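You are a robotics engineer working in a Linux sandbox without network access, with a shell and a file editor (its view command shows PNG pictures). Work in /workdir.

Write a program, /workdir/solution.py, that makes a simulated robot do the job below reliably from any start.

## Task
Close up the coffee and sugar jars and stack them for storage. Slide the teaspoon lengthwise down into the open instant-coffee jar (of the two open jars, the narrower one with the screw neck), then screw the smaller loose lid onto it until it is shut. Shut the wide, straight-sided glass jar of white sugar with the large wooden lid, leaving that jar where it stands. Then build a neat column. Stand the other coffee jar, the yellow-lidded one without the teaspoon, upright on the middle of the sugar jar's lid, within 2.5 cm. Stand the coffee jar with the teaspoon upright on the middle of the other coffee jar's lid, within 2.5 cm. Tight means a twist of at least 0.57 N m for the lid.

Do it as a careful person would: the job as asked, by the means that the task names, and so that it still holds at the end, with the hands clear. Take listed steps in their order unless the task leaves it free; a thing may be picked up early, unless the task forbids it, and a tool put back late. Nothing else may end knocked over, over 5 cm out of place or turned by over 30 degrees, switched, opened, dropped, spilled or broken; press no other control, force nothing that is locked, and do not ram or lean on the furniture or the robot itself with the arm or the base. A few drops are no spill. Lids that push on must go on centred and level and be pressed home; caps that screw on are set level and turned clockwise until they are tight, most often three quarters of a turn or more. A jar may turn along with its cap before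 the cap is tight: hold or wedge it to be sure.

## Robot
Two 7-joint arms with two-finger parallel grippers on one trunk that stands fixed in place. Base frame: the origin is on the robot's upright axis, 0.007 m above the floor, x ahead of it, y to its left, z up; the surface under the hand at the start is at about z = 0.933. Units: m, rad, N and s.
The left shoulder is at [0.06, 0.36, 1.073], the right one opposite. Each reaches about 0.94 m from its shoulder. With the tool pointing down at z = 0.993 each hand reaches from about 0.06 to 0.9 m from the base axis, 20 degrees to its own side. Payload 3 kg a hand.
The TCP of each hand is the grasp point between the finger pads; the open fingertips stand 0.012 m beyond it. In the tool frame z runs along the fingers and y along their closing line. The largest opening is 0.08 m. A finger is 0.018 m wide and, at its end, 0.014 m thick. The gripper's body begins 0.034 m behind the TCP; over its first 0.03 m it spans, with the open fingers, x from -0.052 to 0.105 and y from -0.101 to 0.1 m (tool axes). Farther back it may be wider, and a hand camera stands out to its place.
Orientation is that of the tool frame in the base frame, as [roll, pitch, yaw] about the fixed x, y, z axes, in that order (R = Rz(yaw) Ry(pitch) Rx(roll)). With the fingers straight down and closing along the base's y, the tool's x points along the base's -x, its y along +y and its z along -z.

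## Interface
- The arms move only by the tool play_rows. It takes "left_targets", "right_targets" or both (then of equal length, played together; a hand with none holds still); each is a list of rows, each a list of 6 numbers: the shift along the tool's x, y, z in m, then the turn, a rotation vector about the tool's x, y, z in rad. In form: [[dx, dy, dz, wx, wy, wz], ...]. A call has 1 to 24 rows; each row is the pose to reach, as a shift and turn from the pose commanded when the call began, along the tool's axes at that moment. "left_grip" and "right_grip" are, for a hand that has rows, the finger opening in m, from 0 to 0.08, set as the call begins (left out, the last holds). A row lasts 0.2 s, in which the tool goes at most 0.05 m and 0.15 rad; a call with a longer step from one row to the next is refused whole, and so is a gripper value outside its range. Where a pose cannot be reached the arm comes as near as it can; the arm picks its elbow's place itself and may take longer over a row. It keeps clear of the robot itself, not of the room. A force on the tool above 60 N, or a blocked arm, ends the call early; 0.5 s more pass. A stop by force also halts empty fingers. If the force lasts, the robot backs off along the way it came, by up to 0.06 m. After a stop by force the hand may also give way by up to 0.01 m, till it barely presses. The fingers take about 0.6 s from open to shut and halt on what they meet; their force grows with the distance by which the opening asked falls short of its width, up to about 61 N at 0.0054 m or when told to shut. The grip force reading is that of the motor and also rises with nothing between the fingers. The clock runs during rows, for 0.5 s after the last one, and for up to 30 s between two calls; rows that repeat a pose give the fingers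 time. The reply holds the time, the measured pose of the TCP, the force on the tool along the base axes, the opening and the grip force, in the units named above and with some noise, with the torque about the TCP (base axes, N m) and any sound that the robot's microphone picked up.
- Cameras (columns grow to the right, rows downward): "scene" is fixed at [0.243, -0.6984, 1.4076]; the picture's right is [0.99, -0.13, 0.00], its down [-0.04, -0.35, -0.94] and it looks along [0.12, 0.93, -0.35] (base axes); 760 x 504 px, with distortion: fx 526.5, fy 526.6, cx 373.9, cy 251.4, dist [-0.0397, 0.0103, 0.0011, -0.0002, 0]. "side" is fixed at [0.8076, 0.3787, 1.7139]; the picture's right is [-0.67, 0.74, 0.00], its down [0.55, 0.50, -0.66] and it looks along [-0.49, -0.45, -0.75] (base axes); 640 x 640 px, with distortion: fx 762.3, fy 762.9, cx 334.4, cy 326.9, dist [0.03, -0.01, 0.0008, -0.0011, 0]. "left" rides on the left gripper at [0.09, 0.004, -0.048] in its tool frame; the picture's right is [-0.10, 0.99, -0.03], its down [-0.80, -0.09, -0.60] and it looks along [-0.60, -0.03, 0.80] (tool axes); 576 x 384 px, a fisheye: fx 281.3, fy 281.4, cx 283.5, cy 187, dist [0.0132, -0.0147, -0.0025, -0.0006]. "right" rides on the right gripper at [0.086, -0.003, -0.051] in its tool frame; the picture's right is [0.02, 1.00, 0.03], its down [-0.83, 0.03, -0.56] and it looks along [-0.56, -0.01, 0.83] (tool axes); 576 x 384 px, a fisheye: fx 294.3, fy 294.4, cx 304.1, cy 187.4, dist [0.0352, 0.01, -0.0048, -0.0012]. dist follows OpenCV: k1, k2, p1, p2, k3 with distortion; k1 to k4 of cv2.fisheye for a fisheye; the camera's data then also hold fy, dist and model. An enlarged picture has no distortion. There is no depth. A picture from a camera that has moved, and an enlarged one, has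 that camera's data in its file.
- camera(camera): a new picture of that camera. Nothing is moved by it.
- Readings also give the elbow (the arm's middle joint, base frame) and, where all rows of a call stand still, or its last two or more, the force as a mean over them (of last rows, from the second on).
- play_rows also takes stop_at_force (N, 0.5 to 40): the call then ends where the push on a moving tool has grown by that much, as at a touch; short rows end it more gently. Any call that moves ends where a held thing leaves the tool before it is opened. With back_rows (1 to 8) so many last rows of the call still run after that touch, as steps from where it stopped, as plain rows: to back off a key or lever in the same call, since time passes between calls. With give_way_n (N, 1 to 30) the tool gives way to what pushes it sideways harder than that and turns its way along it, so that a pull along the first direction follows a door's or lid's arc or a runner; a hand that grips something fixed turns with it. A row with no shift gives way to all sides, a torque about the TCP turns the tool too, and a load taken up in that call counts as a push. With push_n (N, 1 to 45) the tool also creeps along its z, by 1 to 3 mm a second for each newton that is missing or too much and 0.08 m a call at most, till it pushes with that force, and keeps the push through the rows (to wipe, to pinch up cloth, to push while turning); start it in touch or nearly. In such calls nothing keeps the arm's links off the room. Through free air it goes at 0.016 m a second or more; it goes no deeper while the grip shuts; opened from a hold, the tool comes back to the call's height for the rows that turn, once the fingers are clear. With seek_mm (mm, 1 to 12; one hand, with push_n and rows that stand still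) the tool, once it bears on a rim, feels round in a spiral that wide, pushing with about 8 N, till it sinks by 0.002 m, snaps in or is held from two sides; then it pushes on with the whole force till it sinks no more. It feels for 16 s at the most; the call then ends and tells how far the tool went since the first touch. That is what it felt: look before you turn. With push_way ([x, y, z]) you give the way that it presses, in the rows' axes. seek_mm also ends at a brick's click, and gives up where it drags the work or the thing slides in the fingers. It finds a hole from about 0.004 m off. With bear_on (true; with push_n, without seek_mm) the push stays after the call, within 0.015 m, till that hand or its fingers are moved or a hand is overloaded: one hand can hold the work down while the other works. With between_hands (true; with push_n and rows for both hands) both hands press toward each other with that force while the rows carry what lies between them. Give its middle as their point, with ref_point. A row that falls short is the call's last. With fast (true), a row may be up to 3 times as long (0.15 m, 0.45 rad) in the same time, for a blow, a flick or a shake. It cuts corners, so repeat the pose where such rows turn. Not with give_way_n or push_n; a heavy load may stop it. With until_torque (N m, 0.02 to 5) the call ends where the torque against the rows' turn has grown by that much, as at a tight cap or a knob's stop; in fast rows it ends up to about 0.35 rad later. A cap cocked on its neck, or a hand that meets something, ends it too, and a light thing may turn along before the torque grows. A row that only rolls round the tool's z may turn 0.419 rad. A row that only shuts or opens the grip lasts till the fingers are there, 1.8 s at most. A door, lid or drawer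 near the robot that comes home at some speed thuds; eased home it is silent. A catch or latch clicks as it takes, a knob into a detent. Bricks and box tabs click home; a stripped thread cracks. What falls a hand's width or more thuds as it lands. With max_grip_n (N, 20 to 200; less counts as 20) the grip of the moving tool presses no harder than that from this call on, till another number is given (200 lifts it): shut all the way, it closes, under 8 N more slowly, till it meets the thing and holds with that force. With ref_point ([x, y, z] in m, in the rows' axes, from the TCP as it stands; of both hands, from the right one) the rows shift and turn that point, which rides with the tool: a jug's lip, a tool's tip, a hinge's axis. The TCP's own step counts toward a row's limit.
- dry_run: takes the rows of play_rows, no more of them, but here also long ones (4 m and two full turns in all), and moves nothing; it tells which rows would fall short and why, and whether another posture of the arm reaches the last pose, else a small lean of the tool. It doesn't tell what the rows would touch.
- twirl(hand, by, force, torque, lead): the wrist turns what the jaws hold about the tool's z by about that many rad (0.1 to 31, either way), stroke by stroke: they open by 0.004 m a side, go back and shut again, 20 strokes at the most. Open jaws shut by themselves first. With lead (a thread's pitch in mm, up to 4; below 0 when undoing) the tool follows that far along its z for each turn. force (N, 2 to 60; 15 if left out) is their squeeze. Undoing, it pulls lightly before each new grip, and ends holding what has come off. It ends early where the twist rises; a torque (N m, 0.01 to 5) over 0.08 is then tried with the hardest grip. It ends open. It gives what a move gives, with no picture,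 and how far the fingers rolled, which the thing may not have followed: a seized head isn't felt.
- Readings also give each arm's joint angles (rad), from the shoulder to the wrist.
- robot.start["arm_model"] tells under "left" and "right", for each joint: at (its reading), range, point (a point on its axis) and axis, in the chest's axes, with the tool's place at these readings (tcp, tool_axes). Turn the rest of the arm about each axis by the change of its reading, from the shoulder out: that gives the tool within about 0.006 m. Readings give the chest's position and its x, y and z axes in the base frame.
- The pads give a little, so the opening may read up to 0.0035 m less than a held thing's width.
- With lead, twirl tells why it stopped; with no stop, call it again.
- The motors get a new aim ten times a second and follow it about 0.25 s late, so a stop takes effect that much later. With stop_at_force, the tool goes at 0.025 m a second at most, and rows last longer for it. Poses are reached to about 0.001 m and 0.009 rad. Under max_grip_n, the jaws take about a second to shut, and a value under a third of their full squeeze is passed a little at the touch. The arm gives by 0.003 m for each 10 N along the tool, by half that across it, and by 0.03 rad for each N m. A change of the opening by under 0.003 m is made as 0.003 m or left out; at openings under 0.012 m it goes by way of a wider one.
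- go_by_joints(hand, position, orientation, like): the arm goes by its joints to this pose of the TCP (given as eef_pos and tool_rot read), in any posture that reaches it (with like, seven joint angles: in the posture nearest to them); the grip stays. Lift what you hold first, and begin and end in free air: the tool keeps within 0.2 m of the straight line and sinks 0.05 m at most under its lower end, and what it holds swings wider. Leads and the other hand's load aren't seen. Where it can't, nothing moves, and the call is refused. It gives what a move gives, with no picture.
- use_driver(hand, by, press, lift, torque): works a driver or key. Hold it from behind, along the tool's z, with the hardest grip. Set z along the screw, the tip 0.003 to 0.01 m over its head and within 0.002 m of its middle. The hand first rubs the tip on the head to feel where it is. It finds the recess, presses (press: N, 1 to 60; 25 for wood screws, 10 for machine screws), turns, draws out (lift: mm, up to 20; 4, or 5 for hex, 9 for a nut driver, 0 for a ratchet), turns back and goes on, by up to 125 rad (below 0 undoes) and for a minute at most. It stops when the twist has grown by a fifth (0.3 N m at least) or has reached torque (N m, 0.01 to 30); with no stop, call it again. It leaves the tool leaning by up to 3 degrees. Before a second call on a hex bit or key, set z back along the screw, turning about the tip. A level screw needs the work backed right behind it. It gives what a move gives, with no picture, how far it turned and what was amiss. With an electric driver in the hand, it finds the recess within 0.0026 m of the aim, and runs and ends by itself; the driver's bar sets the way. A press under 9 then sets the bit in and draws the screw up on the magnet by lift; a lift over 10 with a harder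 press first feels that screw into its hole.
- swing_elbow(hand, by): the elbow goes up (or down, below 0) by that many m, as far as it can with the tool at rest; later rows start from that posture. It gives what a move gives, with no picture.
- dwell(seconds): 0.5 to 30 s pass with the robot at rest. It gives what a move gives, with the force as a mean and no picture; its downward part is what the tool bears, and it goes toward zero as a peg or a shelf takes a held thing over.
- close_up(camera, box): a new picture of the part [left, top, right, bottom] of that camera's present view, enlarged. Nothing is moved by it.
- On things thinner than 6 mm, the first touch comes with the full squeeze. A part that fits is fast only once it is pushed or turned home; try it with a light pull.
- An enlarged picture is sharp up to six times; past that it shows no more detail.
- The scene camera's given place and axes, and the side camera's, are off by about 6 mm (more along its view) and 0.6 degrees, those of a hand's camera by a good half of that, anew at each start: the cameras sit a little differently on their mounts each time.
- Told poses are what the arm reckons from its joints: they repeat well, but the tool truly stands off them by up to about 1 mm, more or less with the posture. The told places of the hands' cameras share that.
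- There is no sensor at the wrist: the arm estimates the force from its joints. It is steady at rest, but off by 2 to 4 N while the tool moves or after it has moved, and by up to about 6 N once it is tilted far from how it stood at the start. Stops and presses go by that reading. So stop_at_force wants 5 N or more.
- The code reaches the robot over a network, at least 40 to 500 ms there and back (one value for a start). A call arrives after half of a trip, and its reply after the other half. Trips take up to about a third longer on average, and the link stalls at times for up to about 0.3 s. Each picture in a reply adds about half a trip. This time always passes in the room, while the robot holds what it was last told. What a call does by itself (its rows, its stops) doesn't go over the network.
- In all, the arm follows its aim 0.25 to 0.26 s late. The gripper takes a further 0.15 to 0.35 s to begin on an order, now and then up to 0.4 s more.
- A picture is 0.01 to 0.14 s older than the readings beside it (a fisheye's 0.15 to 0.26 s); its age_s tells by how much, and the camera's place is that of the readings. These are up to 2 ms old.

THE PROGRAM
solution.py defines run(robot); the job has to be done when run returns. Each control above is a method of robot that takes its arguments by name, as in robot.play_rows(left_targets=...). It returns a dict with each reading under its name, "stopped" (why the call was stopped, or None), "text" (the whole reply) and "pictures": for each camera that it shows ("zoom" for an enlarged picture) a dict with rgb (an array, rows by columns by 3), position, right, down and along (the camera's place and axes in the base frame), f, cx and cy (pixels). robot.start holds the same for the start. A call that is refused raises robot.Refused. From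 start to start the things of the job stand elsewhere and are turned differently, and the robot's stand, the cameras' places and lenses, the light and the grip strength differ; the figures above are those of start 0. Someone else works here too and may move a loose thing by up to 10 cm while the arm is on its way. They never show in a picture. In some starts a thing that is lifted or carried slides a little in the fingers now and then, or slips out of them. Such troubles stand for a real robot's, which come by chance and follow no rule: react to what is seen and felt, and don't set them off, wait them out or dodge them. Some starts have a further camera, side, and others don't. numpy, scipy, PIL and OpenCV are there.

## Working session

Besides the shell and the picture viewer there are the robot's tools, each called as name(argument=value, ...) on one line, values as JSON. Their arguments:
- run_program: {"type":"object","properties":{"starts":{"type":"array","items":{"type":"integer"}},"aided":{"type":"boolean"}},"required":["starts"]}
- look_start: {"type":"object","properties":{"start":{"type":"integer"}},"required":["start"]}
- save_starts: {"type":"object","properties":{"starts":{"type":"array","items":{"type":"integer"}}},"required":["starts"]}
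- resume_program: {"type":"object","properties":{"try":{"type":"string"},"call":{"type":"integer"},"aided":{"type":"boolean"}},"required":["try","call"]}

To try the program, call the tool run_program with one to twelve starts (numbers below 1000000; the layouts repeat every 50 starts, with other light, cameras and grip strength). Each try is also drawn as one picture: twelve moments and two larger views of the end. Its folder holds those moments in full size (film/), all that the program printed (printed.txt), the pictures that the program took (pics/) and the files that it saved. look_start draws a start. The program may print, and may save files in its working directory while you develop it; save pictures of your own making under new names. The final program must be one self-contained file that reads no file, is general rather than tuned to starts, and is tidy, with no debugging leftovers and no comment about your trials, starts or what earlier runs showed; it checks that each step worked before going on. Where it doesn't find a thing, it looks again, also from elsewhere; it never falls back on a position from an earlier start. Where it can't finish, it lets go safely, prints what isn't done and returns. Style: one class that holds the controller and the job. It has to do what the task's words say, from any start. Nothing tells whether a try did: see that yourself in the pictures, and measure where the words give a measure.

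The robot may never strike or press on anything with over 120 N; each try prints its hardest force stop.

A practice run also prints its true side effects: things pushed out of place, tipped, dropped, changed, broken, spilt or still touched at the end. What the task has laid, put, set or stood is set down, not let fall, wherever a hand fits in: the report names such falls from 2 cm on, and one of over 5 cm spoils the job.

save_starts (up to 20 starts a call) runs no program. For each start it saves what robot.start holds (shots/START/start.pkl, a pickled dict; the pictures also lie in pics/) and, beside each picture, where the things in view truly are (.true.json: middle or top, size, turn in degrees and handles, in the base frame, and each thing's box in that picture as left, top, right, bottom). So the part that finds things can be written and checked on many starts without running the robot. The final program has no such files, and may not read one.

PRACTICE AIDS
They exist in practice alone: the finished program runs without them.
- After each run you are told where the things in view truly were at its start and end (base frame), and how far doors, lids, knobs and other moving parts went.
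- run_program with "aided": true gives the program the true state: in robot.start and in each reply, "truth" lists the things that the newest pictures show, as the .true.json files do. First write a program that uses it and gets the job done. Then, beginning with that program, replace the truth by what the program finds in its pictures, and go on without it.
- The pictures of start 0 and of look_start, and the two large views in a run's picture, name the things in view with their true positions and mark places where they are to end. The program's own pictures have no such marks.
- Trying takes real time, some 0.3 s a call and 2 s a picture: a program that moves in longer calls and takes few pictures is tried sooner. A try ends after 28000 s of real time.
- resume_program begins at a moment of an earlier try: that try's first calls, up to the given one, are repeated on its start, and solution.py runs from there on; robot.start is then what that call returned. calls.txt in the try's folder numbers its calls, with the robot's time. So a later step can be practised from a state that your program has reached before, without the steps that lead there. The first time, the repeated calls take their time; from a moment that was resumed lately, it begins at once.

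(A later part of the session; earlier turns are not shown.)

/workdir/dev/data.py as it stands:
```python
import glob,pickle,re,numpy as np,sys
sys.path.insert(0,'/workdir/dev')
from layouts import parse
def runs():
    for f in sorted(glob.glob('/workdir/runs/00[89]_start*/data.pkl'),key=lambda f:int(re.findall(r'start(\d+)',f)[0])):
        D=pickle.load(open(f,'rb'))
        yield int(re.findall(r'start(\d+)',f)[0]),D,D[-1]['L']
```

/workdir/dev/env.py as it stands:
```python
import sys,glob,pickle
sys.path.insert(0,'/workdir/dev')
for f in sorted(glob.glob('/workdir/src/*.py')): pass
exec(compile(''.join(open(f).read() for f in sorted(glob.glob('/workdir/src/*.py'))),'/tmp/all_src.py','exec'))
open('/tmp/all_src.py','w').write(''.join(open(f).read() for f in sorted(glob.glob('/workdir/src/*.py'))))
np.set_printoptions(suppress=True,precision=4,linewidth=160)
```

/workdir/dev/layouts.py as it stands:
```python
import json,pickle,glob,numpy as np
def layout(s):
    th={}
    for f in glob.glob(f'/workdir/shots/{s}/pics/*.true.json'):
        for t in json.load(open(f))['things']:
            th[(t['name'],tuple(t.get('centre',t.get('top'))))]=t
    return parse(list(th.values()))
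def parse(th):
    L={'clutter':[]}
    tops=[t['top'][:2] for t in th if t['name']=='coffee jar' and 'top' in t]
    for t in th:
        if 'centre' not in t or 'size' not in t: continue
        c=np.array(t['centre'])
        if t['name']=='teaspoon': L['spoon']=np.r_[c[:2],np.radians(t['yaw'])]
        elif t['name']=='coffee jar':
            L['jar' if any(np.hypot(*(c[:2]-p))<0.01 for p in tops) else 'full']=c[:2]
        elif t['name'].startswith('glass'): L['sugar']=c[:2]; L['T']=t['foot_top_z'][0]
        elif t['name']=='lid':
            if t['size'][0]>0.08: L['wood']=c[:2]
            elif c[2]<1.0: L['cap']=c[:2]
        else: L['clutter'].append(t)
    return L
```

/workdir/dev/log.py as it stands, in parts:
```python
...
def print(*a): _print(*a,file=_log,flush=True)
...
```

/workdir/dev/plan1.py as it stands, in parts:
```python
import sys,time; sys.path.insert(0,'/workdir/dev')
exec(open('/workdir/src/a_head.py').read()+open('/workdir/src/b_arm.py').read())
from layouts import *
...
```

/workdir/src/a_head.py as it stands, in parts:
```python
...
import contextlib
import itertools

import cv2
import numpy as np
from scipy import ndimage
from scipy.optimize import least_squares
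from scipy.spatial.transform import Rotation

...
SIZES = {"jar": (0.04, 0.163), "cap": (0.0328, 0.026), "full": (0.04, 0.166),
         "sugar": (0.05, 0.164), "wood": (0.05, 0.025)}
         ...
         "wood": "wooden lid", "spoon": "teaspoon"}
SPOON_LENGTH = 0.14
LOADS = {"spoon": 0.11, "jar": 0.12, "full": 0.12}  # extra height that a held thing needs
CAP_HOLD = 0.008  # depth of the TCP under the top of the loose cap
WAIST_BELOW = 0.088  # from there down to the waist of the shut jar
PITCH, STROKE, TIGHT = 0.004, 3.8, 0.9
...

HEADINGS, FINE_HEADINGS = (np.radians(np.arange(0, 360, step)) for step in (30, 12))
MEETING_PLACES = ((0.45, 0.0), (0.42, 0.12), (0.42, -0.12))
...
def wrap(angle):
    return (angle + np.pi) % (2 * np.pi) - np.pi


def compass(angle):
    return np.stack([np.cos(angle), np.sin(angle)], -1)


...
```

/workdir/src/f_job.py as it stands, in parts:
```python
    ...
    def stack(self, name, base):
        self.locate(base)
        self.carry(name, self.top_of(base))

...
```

```bash
cd /workdir && cat > /tmp/v.py <<'EOF'
import sys; sys.path.insert(0,'/workdir/dev')
from data import runs; from base import project
import cv2,numpy as np,glob,json
R=list(runs())
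rows=[]
for s,D,L in R:
    if s in (1,10,13,29):
        ims=[cv2.resize(d['pic']['rgb'],(200,200),interpolation=cv2.INTER_AREA) for d in D if d['tag'] not in('survey','calib')]
        ims+= [ims[0]*0]*(8-len(ims)); rows.append(np.hstack(ims[:8]))
cv2.imwrite('/workdir/view/zooms.png',np.vstack(rows)[...,::-1])
sz={}
for f in glob.glob('/workdir/shots/*/pics/*.true.json'):
    T=json.load(open(f)); T=T if isinstance(T,list) else T.get('things',T)
    for t in T:
        if 'size' in t: sz.setdefault(t['name'],set()).add(tuple(t['size']))
for k in ('lid','coffee jar','glass storage jar','teaspoon'): print(k,sorted(sz[k]))
print([ (d['tag'],d['pic']['rgb'].shape,round(d['pic']['f'])) for d in R[0][1]])
print(R[0][1][-1]['pic'].keys())
EOF
python3 /tmp/v.py
```

```text
lid [(0.066, 0.065, 0.026), (0.1, 0.1, 0.025)]
coffee jar [(0.055, 0.055), (0.08, 0.08, 0.163)]
glass storage jar [(0.1, 0.1, 0.164)]
teaspoon [(0.14, 0.029, 0.014)]
[('survey', (384, 576, 3), 281), ('survey', (384, 576, 3), 281), ('survey', (384, 576, 3), 294), ('survey', (384, 576, 3), 294), ('calib', (384, 576, 3), 294), ('calib', (384, 576, 3), 294), ('calib', (384, 576, 3), 294), ('calib', (384, 576, 3), 281), ('calib', (384, 576, 3), 281), ('calib', (384, 576, 3), 281), ('cap', (576, 576, 3), 640), ('jar', (576, 576, 3), 608), ('jar', (576, 576, 3), 612), ('spoon', (576, 576, 3), 565), ('full', (576, 576, 3), 663), ('sugar', (576, 576, 3), 675), ('sugar', (576, 576, 3), 687), ('wood', (576, 576, 3), 744)]
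dict_keys(['position', 'right', 'down', 'along', 'f', 'cx', 'cy', 'age_s', 'rgb'])
```

View /workdir/view/zooms.png

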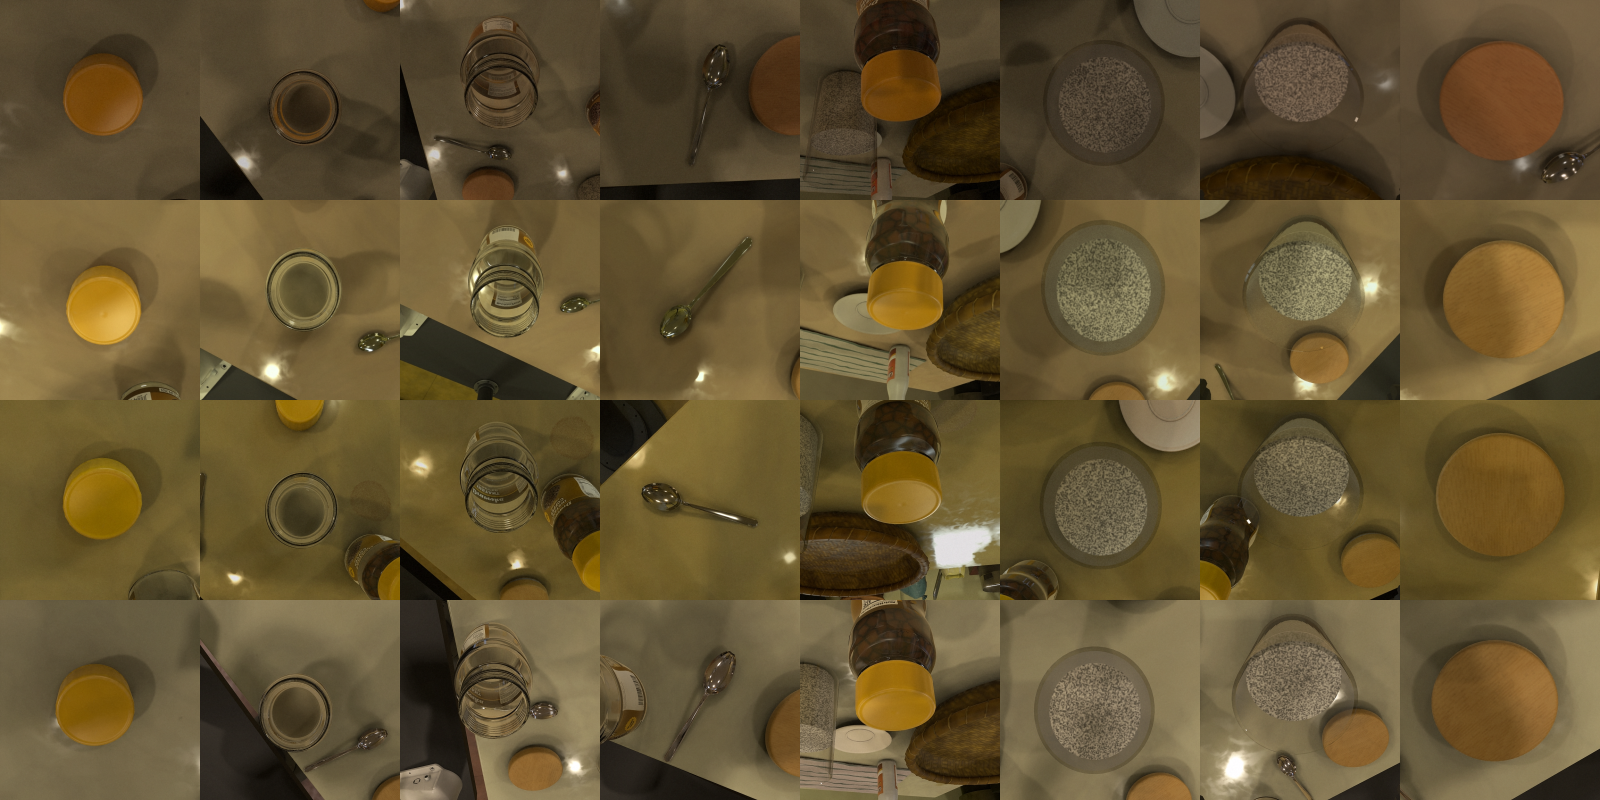

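```bash
cd /workdir && cat > /tmp/v.py <<'EOF'
import sys; sys.path.insert(0,'/workdir/dev')
from data import runs; from base import project
import cv2,numpy as np,glob,json
rows=[]
for s,D,L in runs():
    if s in (10,24,35):
        rows.append(np.hstack([cv2.resize(d['pic']['rgb'],(420,280),interpolation=cv2.INTER_AREA) for d in D if d['tag']=='survey']))
cv2.imwrite('/workdir/view/surveys.png',np.vstack(rows)[...,::-1])
EOF
python3 /tmp/v.py
```

```text
(no output)
```

View /workdir/view/surveys.png

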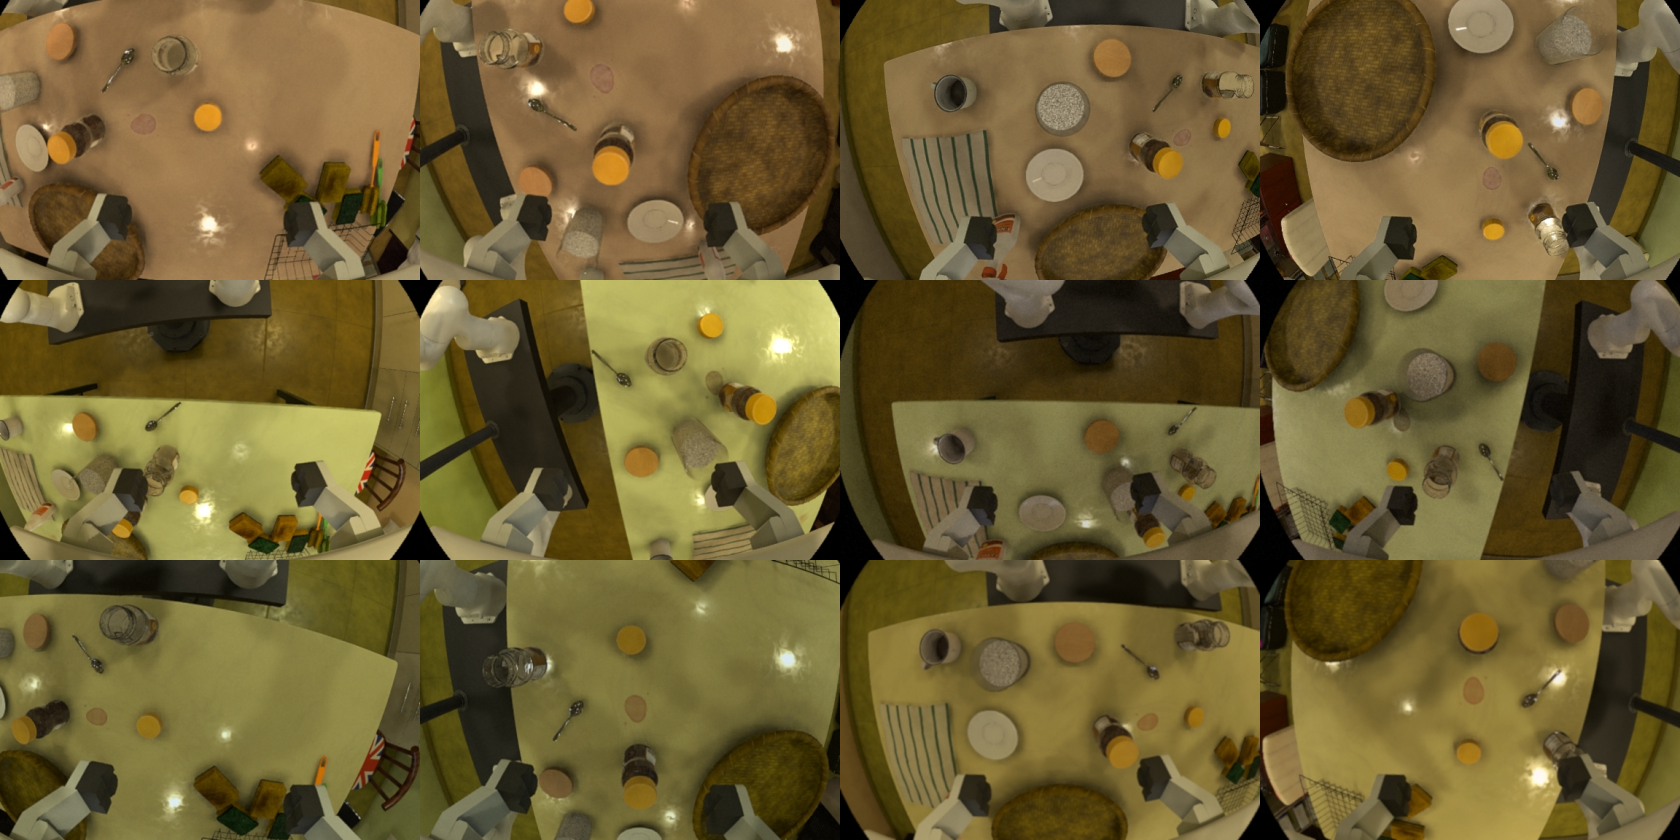

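```bash
cd /workdir && cat > src/c_vision.py <<'EOF'

# ---------------------------------------------------------------- pictures

def view_from(picture, shift=np.zeros(3), turn=np.zeros(3)):
    """A picture with its camera's corrected pose and its tones: brightness, redness, yellowness."""
    red, green, blue = np.moveaxis(np.log(picture["rgb"].astype(np.float32) + 8), -1, 0)
    axes = np.array([picture["right"], picture["down"], picture["along"]]).T
    return dict(picture, eye=picture["position"] + shift, axes=Rotation.from_rotvec(turn).as_matrix() @ axes,
                tones=np.dstack([(red + green) / 2, red - green, green - blue]))


def project(view, points):
    x, y, z = np.moveaxis((points - view["eye"]) @ view["axes"], -1, 0)
    scale = 1 / np.maximum(z, 1e-3)
    if view.get("model") == "fisheye":
        out = np.hypot(x, y) + 1e-9
        angle = np.minimum(np.arctan2(out, z), 1.4)
        scale = angle * np.polyval([*view["dist"][::-1], 1], angle ** 2) / out
    return np.stack([view["f"] * x * scale + view["cx"], view.get("fy", view["f"]) * y * scale + view["cy"]], -1)


def sample(view, image, points, outside=0.0):
    """What an image of that view shows at a two-dimensional array of points."""
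    return cv2.remap(image, project(view, points).astype(np.float32), None, cv2.INTER_LINEAR,
                     borderValue=(outside,) * 4)


def plan_view(view, image, height, outside=0.0):
    """The image laid out on the map, for things at that height."""
    return sample(view, image, np.dstack([MAP, np.full(MAP.shape[:2], height)]), outside)


def blur(image, sigma):
    return cv2.GaussianBlur(image, (0, 0), sigma)


def ramp(values, zero, one):
    return np.clip((values - zero) / (one - zero), 0, 1).astype(np.float32)


def cues_of(view, table):
    """For each kind of surface, how much each pixel looks like it."""
    tones, sharp = blur(view["tones"], 1.0), blur(view["tones"][..., 0], 0.6)
    rough = cv2.medianBlur(blur(np.abs(sharp - blur(sharp, 1.5)), 1.0), 5)
    middle = plan_view(view, np.dstack([tones, rough]), table, np.nan)[(np.abs(MAP - [0.62, 0.05]) < [0.2, 0.32]).all(-1)]
    usual = np.median(middle[middle[:, 3] < np.nanmedian(middle[:, 3])], axis=0)
    bright, red, yellow = np.moveaxis(tones - usual[:3], -1, 0)
    rough = rough - usual[3]
    return {"table": (ramp(np.abs(red), 0.09, 0.05) * ramp(np.abs(yellow), 0.35, 0.2) * ramp(bright, -0.7, -0.45)
                      * ramp(rough, 0.014, 0.006)),
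            "yellow": ramp(yellow, 0.3, 0.6) * ramp(red, 0, 0.06) * ramp(bright, -0.5, -0.2),
            "wood": ramp(red, 0.04, 0.1) * ramp(yellow, 1.0, 0.7) * ramp(bright, -0.7, -0.4),
            "grains": ramp(rough, 0.003, 0.012) * ramp(yellow, 0.1, -0.03) * ramp(bright, -0.8, -0.5),
            "lines": ramp(cv2.morphologyEx(sharp, cv2.MORPH_BLACKHAT, np.ones((9, 9))), 0.08, 0.35)}


def ring_mean(layer, inner, outer):
    """At each place of the map, the mean of a layer between two radii around it."""
    steps = MAP_STEP * np.arange(-int(outer / MAP_STEP), int(outer / MAP_STEP) + 1)
    out = np.hypot(steps, steps[:, None])
    kernel = (out >= inner) & (out <= outer)
    return cv2.filter2D(layer, -1, kernel / kernel.sum())


def likeness(view, cues, look, foot):
    """A map of how well a round thing with that look, standing at that height, fits a view."""
    def share(cue, height, inner, outer):
        return ring_mean(plan_view(view, cues[cue], foot + height), inner, outer)

    if look == "cap":
        return share("yellow", 0.015, 0, 0.028) * share("table", 0.015, 0.045, 0.06)
    if look == "full":
        return share("yellow", 0.155, 0, 0.028) * (1 - share("yellow", 0.155, 0.045, 0.06)) ** 2
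    if look == "wood":
        return share("wood", 0.02, 0, 0.045) ** 2 * share("table", 0.02, 0.06, 0.075)
    if look == "sugar":
        return share("grains", 0.11, 0, 0.042) ** 2 * (1 - share("grains", 0.11, 0.055, 0.07))
    return (share("lines", 0.16, 0.022, 0.034) * (1 - share("table", 0.03, 0, 0.035))
            * share("table", 0.16, 0.045, 0.06))
EOF
python3 - <<'EOF'
import re
p='/workdir/src/a_head.py'; s=open(p).read()
s=s.replace('''HEADINGS, FINE_HEADINGS =''','''MAP_STEP = 0.003
MAP = np.dstack(np.meshgrid(np.arange(0.1, 1.0, MAP_STEP), np.arange(-0.6, 0.6, MAP_STEP), indexing="ij"))

HEADINGS, FINE_HEADINGS =''').replace("CAP_HOLD = 0.008  # depth of the TCP under the top of the loose cap","CAP_HOLD = 0.012  # depth of the TCP under a cap's top: held higher up, a cap can catch on a pad").replace("WAIST_BELOW = 0.088","WAIST_BELOW = 0.086")
open(p,'w').write(s)
EOF
cat > dev/t_coarse.py <<'EOF'
exec(open('/workdir/dev/env.py').read())
from data import runs
import time
for s,D,L in runs():
    t=time.time()
    V=[view_from(d['pic']) for d in D if d['tag']=='survey']; C=[cues_of(v,0.94) for v in V]
    out=[]
    for k in ('cap','full','wood','sugar','jar'):
        m=sum(likeness(v,c,k,0.94) for v,c in zip(V,C))
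        d=np.linalg.norm(MAP-L[k][:2],axis=-1)
        i=np.unravel_index(np.argmax(m*(d<0.04)),m.shape); f=np.unravel_index(np.argmax(m*(d>0.06)),m.shape)
        out.append(f'{k} {d[i]*1000:2.0f}mm {m[i]:.2f}/{m[f]:.2f}'+(f'{MAP[f].round(2)}' if m[f]>0.7*m[i] else ''))
    print(s,' | '.join(out),f'{time.time()-t:.1f}s')
EOF
python3 dev/t_coarse.py
```

```text
0 cap  5mm 2.83/0.63 | full  4mm 3.76/0.74 | wood  1mm 3.49/0.29 | sugar  5mm 2.23/1.70[0.38 0.17] | jar  1mm 0.46/0.19 0.7s
1 cap  1mm 3.73/0.60 | full  2mm 3.95/0.83 | wood  4mm 3.11/0.57 | sugar  6mm 1.82/0.75 | jar  2mm 0.53/0.33 0.6s
3 cap  8mm 3.32/0.61 | full 11mm 2.44/0.83 | wood  3mm 3.03/0.31 | sugar 10mm 2.37/0.91 | jar  4mm 0.18/0.33[ 0.6  -0.16] 0.6s
5 cap  2mm 3.66/0.58 | full  2mm 3.74/0.73 | wood  1mm 2.39/0.24 | sugar  8mm 2.32/1.46 | jar  3mm 0.69/0.20 0.6s
7 cap  2mm 3.18/0.63 | full  5mm 3.33/0.76 | wood  2mm 3.25/0.26 | sugar  5mm 1.76/0.97 | jar  1mm 0.58/0.29 0.6s
9 cap  1mm 3.04/1.14 | full  7mm 2.18/0.85 | wood  3mm 3.43/0.64 | sugar 11mm 2.42/0.82 | jar  4mm 0.52/0.32 0.6s
10 cap  4mm 2.98/0.66 | full  5mm 3.70/0.88 | wood  6mm 2.46/0.38 | sugar 10mm 1.80/1.66[0.31 0.21] | jar  4mm 0.39/0.35[ 0.5  -0.05] 0.6s
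11 cap  8mm 1.85/0.61 | full  5mm 1.99/0.85 | wood  2mm 3.71/0.71 | sugar 15mm 1.33/2.04[0.61 0.18] | jar  2mm 0.77/0.21 0.6s
13 cap  5mm 2.57/0.52 | full  6mm 2.94/0.80 | wood  2mm 3.54/0.61 | sugar 40mm 1.20/1.43[0.64 0.04] | jar  2mm 0.40/0.24 0.6s
18 cap  4mm 2.86/0.61 | full  2mm 3.60/0.64 | wood  1mm 3.13/1.05 | sugar  2mm 2.00/1.35 | jar  1mm 0.17/0.24[0.52 0.15] 0.5s
20 cap  3mm 3.74/1.30 | full  1mm 3.73/1.01 | wood 10mm 2.62/0.38 | sugar  9mm 1.06/0.84[0.1  0.32] | jar  8mm 0.38/0.30[ 0.54 -0.03] 0.5s
24 cap  3mm 2.28/0.69 | full  4mm 3.37/0.71 | wood  5mm 3.36/0.88 | sugar  8mm 2.00/1.61[0.61 0.12] | jar  4mm 0.45/0.27 0.5s
29 cap  2mm 3.30/0.62 | full  3mm 3.81/0.84 | wood  3mm 3.29/0.44 | sugar  5mm 2.58/0.86 | jar  9mm 0.24/0.29[0.92 0.6 ] 0.6s
35 cap  4mm 3.50/0.63 | full  3mm 3.23/0.66 | wood  2mm 3.19/1.34 | sugar 19mm 0.72/1.12[0.3  0.15] | jar  4mm 0.30/0.19 0.6s
```

```bash
cd /workdir && cat > dev/v_cues.py <<'EOF'
exec(open('/workdir/dev/env.py').read())
from data import runs
rows=[]
for s,D,L in runs():
    if s in (3,11,13,18,20,35):
        V=[view_from(d['pic']) for d in D if d['tag']=='survey']; C=[cues_of(v,0.94) for v in V]
        row=[]
        for k,z in (('sugar',0.11),('jar',0.1)):
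          for v,c in zip(V,C):
            g=np.linspace(-0.09,0.09,100); P=np.dstack([*np.meshgrid(g+L[k][0],g+L[k][1],indexing='ij'),np.full((100,100),L['T']+z)])
            row.append(sample(v,v['rgb'],P)); row.append((sample(v,np.dstack([c['lines'],c['table']*.6,c['grains']]),P)*255).astype(np.uint8))
        rows.append(np.hstack(row))
cv2.imwrite('/workdir/view/cues.png',np.vstack(rows)[...,::-1])
EOF
python3 dev/v_cues.py
```

```text
(no output)
```

View /workdir/view/cues.png

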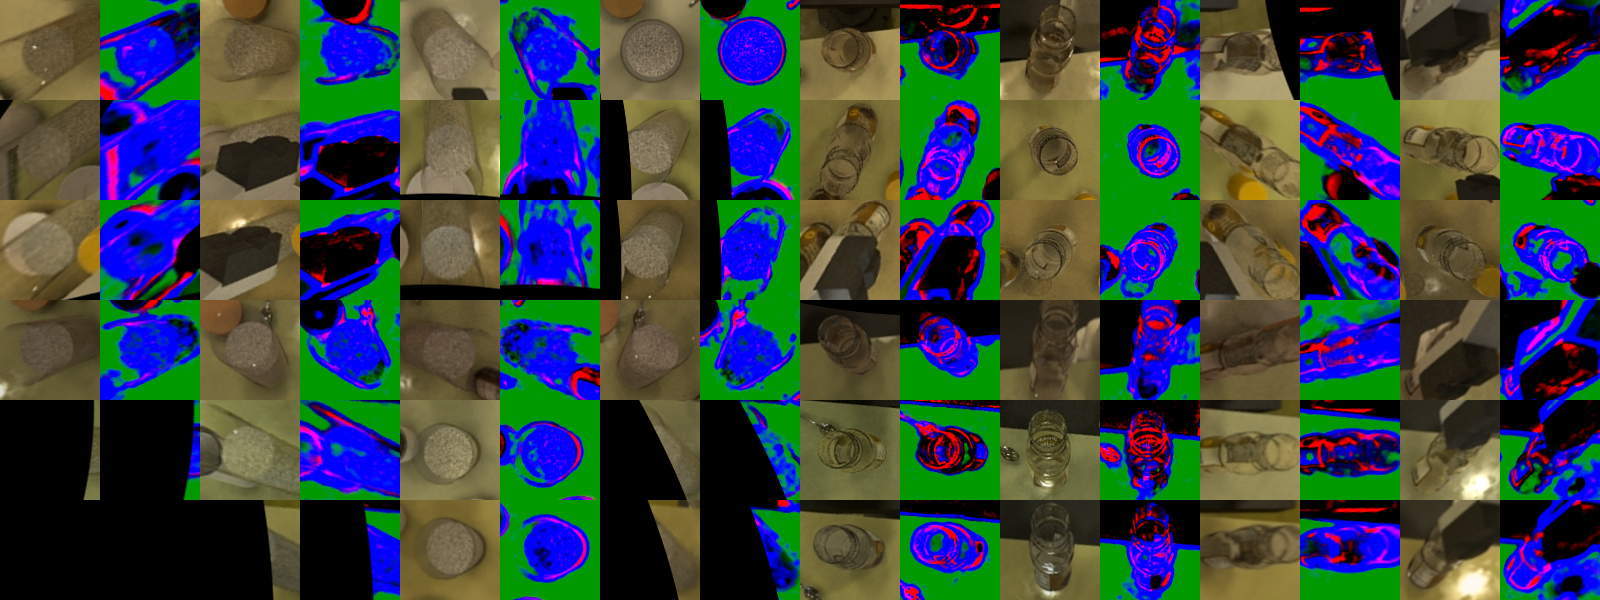

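```bash
cd /workdir && cat > dev/v_spoon.py <<'EOF'
exec(open('/workdir/dev/env.py').read())
from data import runs
ims=[]
for s,D,L in runs():
    for d in D:
        if d['tag']=='spoon':
            v=view_from(d['pic']); x,y,a=L['spoon']
            u,w=np.meshgrid(np.arange(-0.08,0.08,0.00025),np.arange(-0.025,0.025,0.00025))
            P=np.dstack([x+u*np.cos(a)-w*np.sin(a),y+u*np.sin(a)+w*np.cos(a),0*u+L['T']+0.007])
            im=sample(v,v['rgb'],P).astype(np.float32); im=im/np.median(im.reshape(-1,3),0)*150
            ims.append(im)
g=lambda im: np.abs(np.log(im.mean(2)/150+.05)).clip(0,.4).astype(np.float32)
ref=g(ims[0])[30:-30,30:-30]; out=[]; sh=[]
for im in ims:
    r=cv2.matchTemplate(g(im),ref,cv2.TM_CCOEFF_NORMED); _,_,_,(i,j)=cv2.minMaxLoc(r); sh.append((i-30,j-30))
sh=np.array(sh); sh=sh-sh.mean(0).round().astype(int); print(sh.T/4)
out=[np.roll(im,(-j,-i),(0,1)) for im,(i,j) in zip(ims,sh)]
m=np.mean(out,0); e=np.mean([np.hypot(*np.gradient(blur(np.log(o.mean(2)+8),1.5))) for o in out],0)
for s in (-68,-65,-60,-50,-40,-30,-20,-10,0,10,18,22,25,28,32,36,42,48,54,60,64,67,69):
    col=e[:,320+4*s]; c=g(m)[:,320+4*s]; i=np.flatnonzero(c>0.13)
    print(s,(i[0]-100)/4,(i[-1]-100)/4,end=' | ') if len(i) else 0
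i=np.flatnonzero(g(m)[100]>0.13); print((i[[0,-1]]-320)/4)
cv2.imwrite('/workdir/view/spoon.png',np.vstack([np.hstack([m,np.dstack([e/e.max()*255]*3)]),np.hstack(out[1:3])]).clip(0,255)[...,::-1])
EOF
python3 dev/v_spoon.py
```

```text
[[-2.5   4.25  0.   -9.75 -0.75  0.5   0.75  5.    0.    5.   -2.5  -0.75 -1.25  3.  ]
 [ 1.25  0.    0.   -1.   -0.25 -2.    0.25 -1.   -5.    2.    2.    3.75  3.   -1.75]]
-68 -13.25 21.0 | -65 -25.0 24.75 | -60 -25.0 24.75 | -50 -25.0 24.75 | -40 -25.0 24.75 | -30 -25.0 24.75 | -20 -25.0 24.75 | -10 -25.0 24.75 | 0 -25.0 24.75 | 10 -23.25 24.75 | 18 -5.0 11.0 | 22 -11.5 12.5 | 25 -12.75 13.5 | 28 -14.25 15.0 | 32 -16.0 17.0 | 36 -17.5 18.5 | 42 -18.25 19.5 | 48 -18.0 19.5 | 54 -16.75 18.0 | 60 -13.25 13.75 | 64 -11.5 10.75 | 67 -7.0 23.25 | 69 -4.5 24.75 | [-71.25  70.25][ WARN:0@0.688] global loadsave.cpp:1063 imwrite_ Unsupported depth image for selected encoder is fallbacked to CV_8U.
```

View /workdir/view/spoon.png

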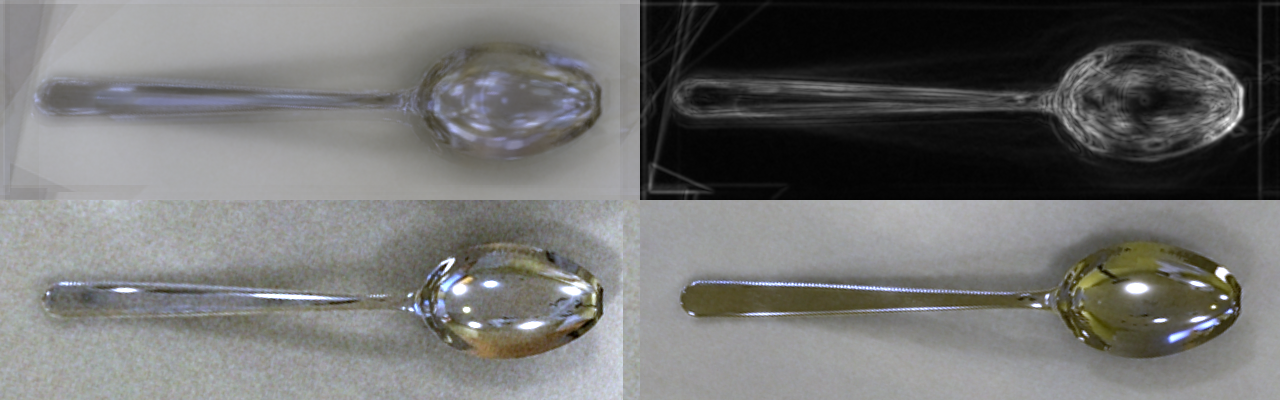

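```bash
cd /workdir && python3 - <<'EOF'
p='/workdir/src/c_vision.py'; s=open(p).read()
s=s[:s.index('def cues_of')]
s+='''def cues_of(view, table):
    """For each kind of surface, how much each pixel looks like it."""
    tones, sharp = blur(view["tones"], 1.0), blur(view["tones"][..., 0], 0.6)
    rough = cv2.medianBlur(blur(np.abs(sharp - blur(sharp, 1.5)), 1.0), 5)
    middle = plan_view(view, np.dstack([tones, rough]), table, np.nan)[TABLE_MIDDLE]
    usual = np.median(middle[middle[:, 3] <= np.nanmedian(middle[:, 3])], axis=0)
    bright, red, yellow, rough = np.moveaxis(np.dstack([tones, rough]) - usual, -1, 0)
    lines = ramp(cv2.morphologyEx(sharp, cv2.MORPH_BLACKHAT, np.ones((9, 9))), 0.08, 0.35)
    return {"table": (ramp(np.abs(red), 0.09, 0.05) * ramp(np.abs(yellow), 0.35, 0.2) * ramp(bright, -0.7, -0.45)
                      * ramp(rough, 0.014, 0.006)),
            "yellow": ramp(yellow, 0.3, 0.6) * ramp(red, 0, 0.06) * ramp(bright, -0.5, -0.2),
            "wood": ramp(red, 0.04, 0.1) * ramp(yellow, 1.0, 0.7) * ramp(bright, -0.7, -0.4),
            "grains": (ramp(rough, 0.002, 0.008) * ramp(yellow, 0.1, -0.03) * ramp(bright, -0.8, -0.5)
                       * ramp(blur(lines, 3), 0.35, 0.15)),
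            "lines": lines}


def coverage(view, height):
    """How well a view shows each place of the map: steeply, and above the fingers in the picture."""
    free = np.zeros(view["rgb"].shape[:2], np.float32)
    free[:int(0.68 * len(free))] = 1
    drop = view["eye"][2] - height
    return plan_view(view, free, height) * drop ** 2 / (drop ** 2 + ((MAP - view["eye"][:2]) ** 2).sum(-1))


def vote(views, maps, height):
    weights = np.array([coverage(view, height) for view in views])
    return ((weights * maps).sum(0) / (weights.sum(0) + 0.5)).astype(np.float32)


def patch_mean(layer, patch, factor=1):
    """At each place of the map, the mean of a layer over a patch of its surroundings."""
    return cv2.filter2D(layer, -1, factor * patch / patch.sum())


def ring(inner, outer):
    return (np.abs(AROUND) >= inner) & (np.abs(AROUND) <= outer)


def roundness(view, height, inner, outer):
    """How far the edges between two radii run in circles around each place of the map."""
    along_x, along_y = np.gradient(plan_view(view, blur(view["tones"][..., 0], 1.0), height))
    doubled = (along_x + 1j * along_y) ** 2 / (along_x ** 2 + along_y ** 2 + 0.015 ** 2)
    return np.maximum(0, patch_mean(doubled.real, ring(inner, outer), np.cos(2 * np.angle(AROUND)))
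                      + patch_mean(doubled.imag, ring(inner, outer), np.sin(2 * np.angle(AROUND))))


def likeness(view, cues, look, foot):
    """A map of how well a round thing with that look, standing at that height, fits a view."""
    def share(cue, height, inner, outer):
        return patch_mean(plan_view(view, cues[cue], foot + height), ring(inner, outer))

    if look == "cap":
        return share("yellow", 0.015, 0, 0.028) * share("table", 0.015, 0.045, 0.06)
    if look == "full":
        return share("yellow", 0.155, 0, 0.028) * (1 - share("yellow", 0.155, 0.045, 0.06)) ** 2
    if look == "wood":
        return share("wood", 0.02, 0, 0.045) ** 2 * share("table", 0.02, 0.06, 0.075)
    if look == "sugar":
        return share("grains", 0.113, 0, 0.04) * roundness(view, foot + 0.113, 0.041, 0.055) ** 0.5
    return share("lines", 0.16, 0.02, 0.036) ** 0.5 * roundness(view, foot + 0.16, 0.022, 0.035)


def spoon_likeness(bare):
    """Maps of how well the teaspoon fits what is not bare table, and of the way its bowl then points."""
    yaws, maps = np.radians(np.arange(0, 360, 8)), []
    for yaw in yaws:
        along, across = (part(AROUND * np.exp(-1j * yaw)) for part in (np.real, np.imag))
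        out = np.hypot(np.maximum(0, np.abs(across) - np.interp(along, *SPOON.T[:2])),
                       np.maximum(0, np.abs(along) - SPOON_LENGTH / 2))
        handle, bowl = (1 - patch_mean(bare, (out < 0.001) & part) for part in (along < 0.02, along > 0.02))
        left, right = (patch_mean(bare, (np.abs(out - 0.017) < 0.005) & part) for part in (across > 0, across < 0))
        maps.append(handle * bowl * left * right)
    return np.max(maps, axis=0), yaws[np.argmax(maps, axis=0)]


def round_outlines(look, foot, eye, changes):
    """The outline of a round thing's top part as seen from eye, for rows of changes in x, y and radius."""
    radius, low, high = OUTLINES[look]
    ways, aside = compass(np.linspace(0, 2 * np.pi, 120, endpoint=False)), eye[:2] - foot[:2]
    facing = np.clip(0.5 + (ways @ aside - radius) / (0.25 * np.linalg.norm(aside) + 1e-9), 0, 1)
    flat = changes[:, None, :2] + (radius + changes[:, None, 2:]) * ways
    return foot + np.dstack([flat, np.tile(high + facing * (low - high), (len(changes), 1))])


def spoon_outlines(middle, yaw, changes):
    """The outline of the lying teaspoon, for rows of changes in x, y and the swing of its ends."""
    along = SPOON_LENGTH / 2 * np.sin(np.linspace(-1.2, 1.2, 60)) / np.sin(1.2)
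    half, height = (np.interp(along, SPOON[:, 0], column) for column in SPOON.T[1:])
    flat = (np.r_[along + 1j * half, (along - 1j * half)[::-1]] * np.exp(1j * (yaw + changes[:, 2:] / along[-1]))
            + changes[:, :1] + 1j * changes[:, 1:2])
    return middle + np.dstack([flat.real, flat.imag, np.tile(np.r_[height, height[::-1]], (len(changes), 1))])


def edge_scores(view, outlines, width):
    """How plainly each outline follows an edge of that width in pixels, from about 0 to 1."""
    tones = blur(view["tones"], 0.7 * width) * np.float32([1, 3, 1])
    pixels = project(view, outlines)
    along = np.roll(pixels, 1, axis=1) - np.roll(pixels, -1, axis=1)
    along *= width / (np.linalg.norm(along, axis=2, keepdims=True) + 1e-9)

    def change(way):
        ends = [cv2.remap(tones, (pixels + sign * way).astype(np.float32), None, cv2.INTER_LINEAR,
                          borderValue=(np.nan,) * 4) for sign in (1, -1)]
        return np.linalg.norm(ends[0] - ends[1], axis=2)

    across, lengthwise = change(along[..., ::-1] * [1, -1]), change(along)
    return np.nan_to_num((across - lengthwise) / (across + lengthwise + 0.1)).mean(1)


def fit_outline(view, outlines, reach):
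    """The change, within reach, that lays an outline on the edges in a view, and how well it then fits."""
    best = np.zeros(3)
    pixel = np.linalg.norm(outlines(best[None]).mean((0, 1)) - view["eye"]) / view["f"]
    for step, counts in ((0.002, np.round(np.array(reach) / 0.002)), (0.0007, (3, 3, 2)), (0.0002, (3, 3, 2))):
        trials = best + step * np.array(list(itertools.product(*(np.arange(-n, n + 1) for n in counts))))
        scores = edge_scores(view, outlines(trials), max(1.2, max(step, 0.0004) / pixel))
        best = trials[scores.argmax()]
    return best, scores.max()

'''
open(p,'w').write(s)
p='/workdir/src/a_head.py'; s=open(p).read()
s=s.replace('''indexing="ij"))
''','''indexing="ij"))
TABLE_MIDDLE = (np.abs(MAP - [0.62, 0.05]) < [0.2, 0.4]).all(-1)
AROUND = MAP_STEP * (np.arange(-32, 33)[:, None] + 1j * np.arange(-32, 33))  # offsets on the map, as x + iy
# Where the survey looks down from: x, y and the heading that is preferred there.
VIEWPOINTS = ((0.38, 0.22, np.pi), (0.52, 0.26, np.pi / 2), (0.62, 0.08, np.pi / 2),
              (0.62, -0.1, -np.pi / 2), (0.52, -0.3, -np.pi / 2), (0.38, -0.18, np.pi))
''').replace('''SPOON_LENGTH = 0.14
''','''# The part of each that shows a clear outline: radius, lower and upper height.
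OUTLINES = {"jar": (0.0295, 0.162, 0.162), "cap": (0.0327, 0.0, 0.025), "full": (0.0327, 0.14, 0.165),
            "sugar": (0.05, 0.163, 0.163), "wood": (0.05, 0.011, 0.0235)}
# The teaspoon from the handle's end to the bowl's tip: place along it, half width, height when lying.
SPOON = np.array([(-70, 1.5, 2), (-66, 4.7, 2), (-15, 3.2, 7), (20, 2.1, 9), (23.5, 3, 9), (27, 8, 9), (33, 12, 10),
                  (44, 14.3, 11), (54, 13, 12), (63, 9.3, 13), (70, 3, 14)]) / 1000
SPOON_LENGTH = 0.14
''').replace("import itertools\n","import itertools\nfrom functools import partial\n").replace("from scipy import ndimage\nfrom scipy.optimize import least_squares\n","")
open(p,'w').write(s)
EOF
cat > dev/t_coarse.py <<'EOF'
exec(open('/workdir/dev/env.py').read())
from data import runs
import time
for s,D,L in runs():
    t=time.time()
    V=[view_from(d['pic']) for d in D if d['tag']=='survey']; C=[cues_of(v,0.94) for v in V]
    out=[]
    for k in ('cap','full','wood','sugar','jar','spoon'):
        if k=='spoon':
            m,yaw=spoon_likeness(1-vote(V,[1-plan_view(v,c['table'],L['T']+0.006) for v,c in zip(V,C)],0.94))
        else: m=vote(V,[likeness(v,c,k,0.94) for v,c in zip(V,C)],0.94+SIZES[k][1])
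        d=np.linalg.norm(MAP-L[k][:2],axis=-1)
        i=np.unravel_index(np.argmax(m*(d<0.04)),m.shape); f=np.unravel_index(np.argmax(m*(d>0.06)),m.shape)
        out.append(f'{k} {d[i]*1000:2.0f}mm {m[i]:.2f}/{m[f]:.2f}'+(f'{MAP[f].round(2)}' if m[f]>0.7*m[i] else ''))
    print(s,' | '.join(out),'%.0f'%np.degrees(wrap(yaw[i]-L['spoon'][2])),f'{time.time()-t:.1f}s')
EOF
python3 dev/t_coarse.py
cat > dev/t_fine.py <<'EOF'
exec(open('/workdir/dev/env.py').read())
from data import runs
import time
for s,D,L in runs():
    out=[]; t=time.time()
    for d in D:
        k=d['tag']
        if k in('survey','calib'): continue
        v=view_from(d['pic']); r=[]
        for off in ((0,0),(0.035,0),(-0.02,0.03)):
            foot=np.r_[L[k][:2]+off,L['T']]
            o=partial(spoon_outlines,foot,L[k][2]) if k=='spoon' else partial(round_outlines,k,foot,v['eye'])
            r.append(fit_outline(v,o,(0.014,0.014,0.012*(k=='spoon'))))
        c,q=r[0]
        out.append(f'{k[:2]} {c[0]*1e3:4.1f} {c[1]*1e3:4.1f} {c[2]*1e3:4.1f} {q*100:.0f}/{max(r[1][1],r[2][1])*100:2.0f}')
    print('%2d'%s,'|'.join(out),f'{time.time()-t:.1f}s')
EOF
python3 dev/t_fine.py
```

```text
0 cap  5mm 0.68/0.20 | full  8mm 0.75/0.35 | wood  1mm 0.75/0.07 | sugar  2mm 0.44/0.26 | jar 820mm nan/nan | spoon  4mm 0.62/0.26 -1 2.7s
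1 cap  2mm 0.76/0.18 | full  4mm 0.75/0.38 | wood  4mm 0.75/0.16 | sugar  2mm 0.49/0.26 | jar 735mm nan/nan | spoon  4mm 0.46/0.26 -2 2.3s
3 cap  4mm 0.72/0.26 | full  6mm 0.61/0.44[0.58 0.18] | wood  3mm 0.70/0.06 | sugar  5mm 0.54/0.20 | jar 822mm nan/nan | spoon  2mm 0.63/0.24 -3 2.3s
5 cap  2mm 0.76/0.17 | full  4mm 0.68/0.41 | wood  3mm 0.62/0.09 | sugar  7mm 0.43/0.21 | jar 747mm nan/nan | spoon  1mm 0.52/0.23 3 2.4s
7 cap  5mm 0.73/0.14 | full  3mm 0.74/0.33 | wood  3mm 0.70/0.06 | sugar  2mm 0.50/0.25 | jar 808mm nan/nan | spoon  4mm 0.44/0.20 1 2.4s
9 cap  1mm 0.59/0.20 | full  5mm 0.74/0.49 | wood  3mm 0.73/0.23 | sugar  3mm 0.50/0.17 | jar 978mm nan/nan | spoon  4mm 0.68/0.22 1 2.4s
10 cap  4mm 0.62/0.12 | full  4mm 0.79/0.42 | wood  6mm 0.55/0.09 | sugar  1mm 0.53/0.20 | jar 831mm nan/nan | spoon  5mm 0.57/0.27 -2 2.3s
11 cap  6mm 0.47/0.23 | full  7mm 0.62/0.47[0.7  0.23] | wood  5mm 0.78/0.15 | sugar 13mm 0.37/0.23 | jar 929mm nan/nan | spoon  1mm 0.48/0.33 4 2.4s
13 cap  7mm 0.62/0.20 | full 11mm 0.67/0.45 | wood  3mm 0.75/0.16 | sugar  5mm 0.39/0.21 | jar 835mm nan/nan | spoon  2mm 0.67/0.22 5 2.3s
18 cap  4mm 0.66/0.25 | full  1mm 0.76/0.37 | wood  4mm 0.66/0.23 | sugar  4mm 0.47/0.19 | jar 785mm nan/nan | spoon  3mm 0.34/0.20 0 2.3s
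20 cap  3mm 0.78/0.33 | full  5mm 0.80/0.28 | wood 10mm 0.60/0.08 | sugar  6mm 0.53/0.19 | jar 743mm nan/nan | spoon  9mm 0.40/0.25 3 2.4s
24 cap  6mm 0.60/0.22 | full  4mm 0.68/0.42 | wood  2mm 0.68/0.17 | sugar  4mm 0.46/0.22 | jar 873mm nan/nan | spoon  2mm 0.50/0.21 0 2.3s
29 cap  1mm 0.70/0.16 | full  4mm 0.67/0.38 | wood  4mm 0.68/0.15 | sugar  2mm 0.50/0.20 | jar 741mm nan/nan | spoon  4mm 0.40/0.25 0 2.2s
35 cap  3mm 0.75/0.19 | full  6mm 0.68/0.29 | wood  3mm 0.76/0.27 | sugar 15mm 0.52/0.22 | jar 732mm nan/nan | spoon  4mm 0.63/0.27 1 2.3s
 0 ca -3.3 -1.8  0.0 66/ 6|ja -3.7 -3.3  0.5 68/ 8|ja -1.4 -3.8  0.7 61/20|sp  2.3 -2.5  0.5 50/19|fu  1.6 -4.2 -0.2 73/31|su  2.9 -3.3  0.9 57/ 6|su  2.5 -3.6  1.2 38/ 6|wo  0.0 -4.7  0.5 65/ 5 0.8s
 1 ca  4.5 -1.7 -0.4 72/ 7|ja  1.9  2.4  0.7 73/11|ja  0.1  3.3  0.3 51/23|sp  3.8 -1.1 -0.5 30/11|fu -2.5  4.1 -1.0 71/11|su  2.1 -3.3  0.5 42/ 8|su  2.6  2.2 -0.7 24/10|wo  0.9  0.7  0.2 73/ 8 0.9s
 3 ca -0.9  0.5 -0.2 78/ 9|ja -0.7  0.1  0.5 74/ 8|ja  0.2 -0.1  0.7 68/52|sp  0.7 -0.5  0.4 47/17|fu  1.3  0.2  0.2 77/27|su  1.9  1.1  0.7 55/ 8|su  0.6  1.1  1.0 41/11|wo  1.1  0.5  0.5 73/ 9 0.8s
 5 ca -2.2 -0.7 -0.2 68/ 7|ja -1.7 -2.0  1.0 65/ 7|ja -1.1 -3.9  0.5 63/10|sp  0.2 -3.2 -0.7 47/14|fu  3.3 -4.9  0.2 73/17|su -1.6 -0.2  0.7 57/ 9|su -2.3  0.6  1.0 41/11|wo -2.5  0.5  0.2 59/ 9 0.9s
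 7 ca  3.8 -0.2  0.5 71/ 9|ja  3.9  2.3  0.7 69/ 9|ja  0.9  0.7  1.4 61/16|sp -1.5 -1.4 -0.2 38/19|fu -2.0  1.1  0.7 70/25|su -1.0 -3.2 -1.0 46/ 9|su  0.4  0.2 -0.9 28/13|wo -1.5  0.2  1.6 64/ 8 0.8s
 9 ca  1.5 -1.7 -0.7 74/ 6|ja -0.8 -0.3 -1.2 64/ 5|ja  1.0  0.5 -0.2 64/55|sp  1.8 -0.6  0.5 52/21|fu  1.1  0.6 -0.7 77/16|su  0.0 -1.8  0.2 53/ 6|su -3.4  0.9 -1.4 34/10|wo  4.0  0.3 -1.6 65/ 9 0.8s
10 ca  1.5 -0.3 -0.7 70/ 3|ja  1.3  0.6  0.3 78/ 8|ja -0.2 -0.5 -1.1 59/45|sp  1.7 -0.3  0.2 47/23|fu  0.2  2.7 -1.2 76/10|su  0.9 -1.3  0.2 46/ 8|su  0.2 -1.1  0.0 31/11|wo  1.4 -1.2 -0.5 65/ 9 0.9s
11 ca  1.3 -1.0 -0.2 72/10|ja -1.1  2.7 -0.2 61/ 6|ja  2.0  0.7  0.5 64/24|sp  2.7  0.4  0.2 50/21|fu -0.5  1.8 -0.5 76/29|su  1.3 -5.3 -0.9 59/ 8|su  2.9 -2.9 -0.7 39/10|wo  4.7 -0.5 -1.2 73/ 7 0.9s
13 ca  4.9 -1.7  0.0 70/ 9|ja  4.1  1.3 -0.2 67/11|ja  3.2 -0.6  0.9 57/19|sp -2.9  4.0  0.0 40/11|fu -5.5  2.7 -0.2 73/27|su  2.3 -0.5 -1.8 49/ 8|su -0.8  0.0  0.2 26/10|wo  1.2 -1.7  1.2 62/ 6 0.8s
18 ca  2.2  4.5  0.0 73/10|ja  1.0  5.2  0.7 68/16|ja  0.7  4.3  0.5 64/24|sp  6.7 -0.2 -0.5 47/28|fu -3.8  5.4 -0.5 75/13|su  4.8 -0.1  1.4 53/ 7|su  2.7 -0.1  1.6 38/11|wo  2.2 -2.9  0.9 74/11 0.9s
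20 ca -1.3 -3.5 -0.4 77/ 8|ja  0.7 -4.2  0.5 78/11|ja  2.2 -4.4  0.5 61/12|sp -2.9 -1.6  0.9 41/12|fu  5.8 -1.6  0.0 78/ 9|su -4.5  0.0  0.3 51/ 9|su  5.1  0.0 -0.7 34/ 8|wo  4.5  2.2 -1.0 74/ 7 0.9s
24 ja  5.3 -2.5  1.2 80/ 7|ja  4.3 -0.3  0.7 61/47|sp  2.3  3.0  0.5 53/35|fu -3.3  3.3 -0.5 77/32|su  6.2  0.2  1.4 58/ 9|su  2.5  3.1 -0.9 37/12|wo  0.5  3.3 -1.4 72/ 7 0.8s
29 ca -2.7  2.0  0.3 74/10|ja -2.7  0.7  0.7 63/15|ja -3.3 -3.8  0.0 58/47|sp -1.4  3.0 -0.2 48/16|fu -0.5 -4.2  0.7 76/18|su  1.8  3.7  1.2 55/ 7|su -0.5  4.5  1.8 36/15|wo  0.5  3.8  1.1 72/ 8 0.9s
35 ca  1.1 -0.5  0.3 60/ 9|ja  3.5  1.6  0.3 67/ 9|ja  2.0 -1.1  0.0 61/24|sp  2.3 -0.2  0.8 45/16|fu  1.5  3.2  0.4 71/16|su -0.7 -1.4  1.4 57/ 8|su -2.2  5.1 -0.2 41/14|wo -4.0  2.8 -0.7 65/ 8 0.8s/tmp/all_src.py:329: RuntimeWarning: invalid value encountered in sqrt
  return share("lines", 0.16, 0.02, 0.036) ** 0.5 * roundness(view, foot + 0.16, 0.022, 0.035)
```

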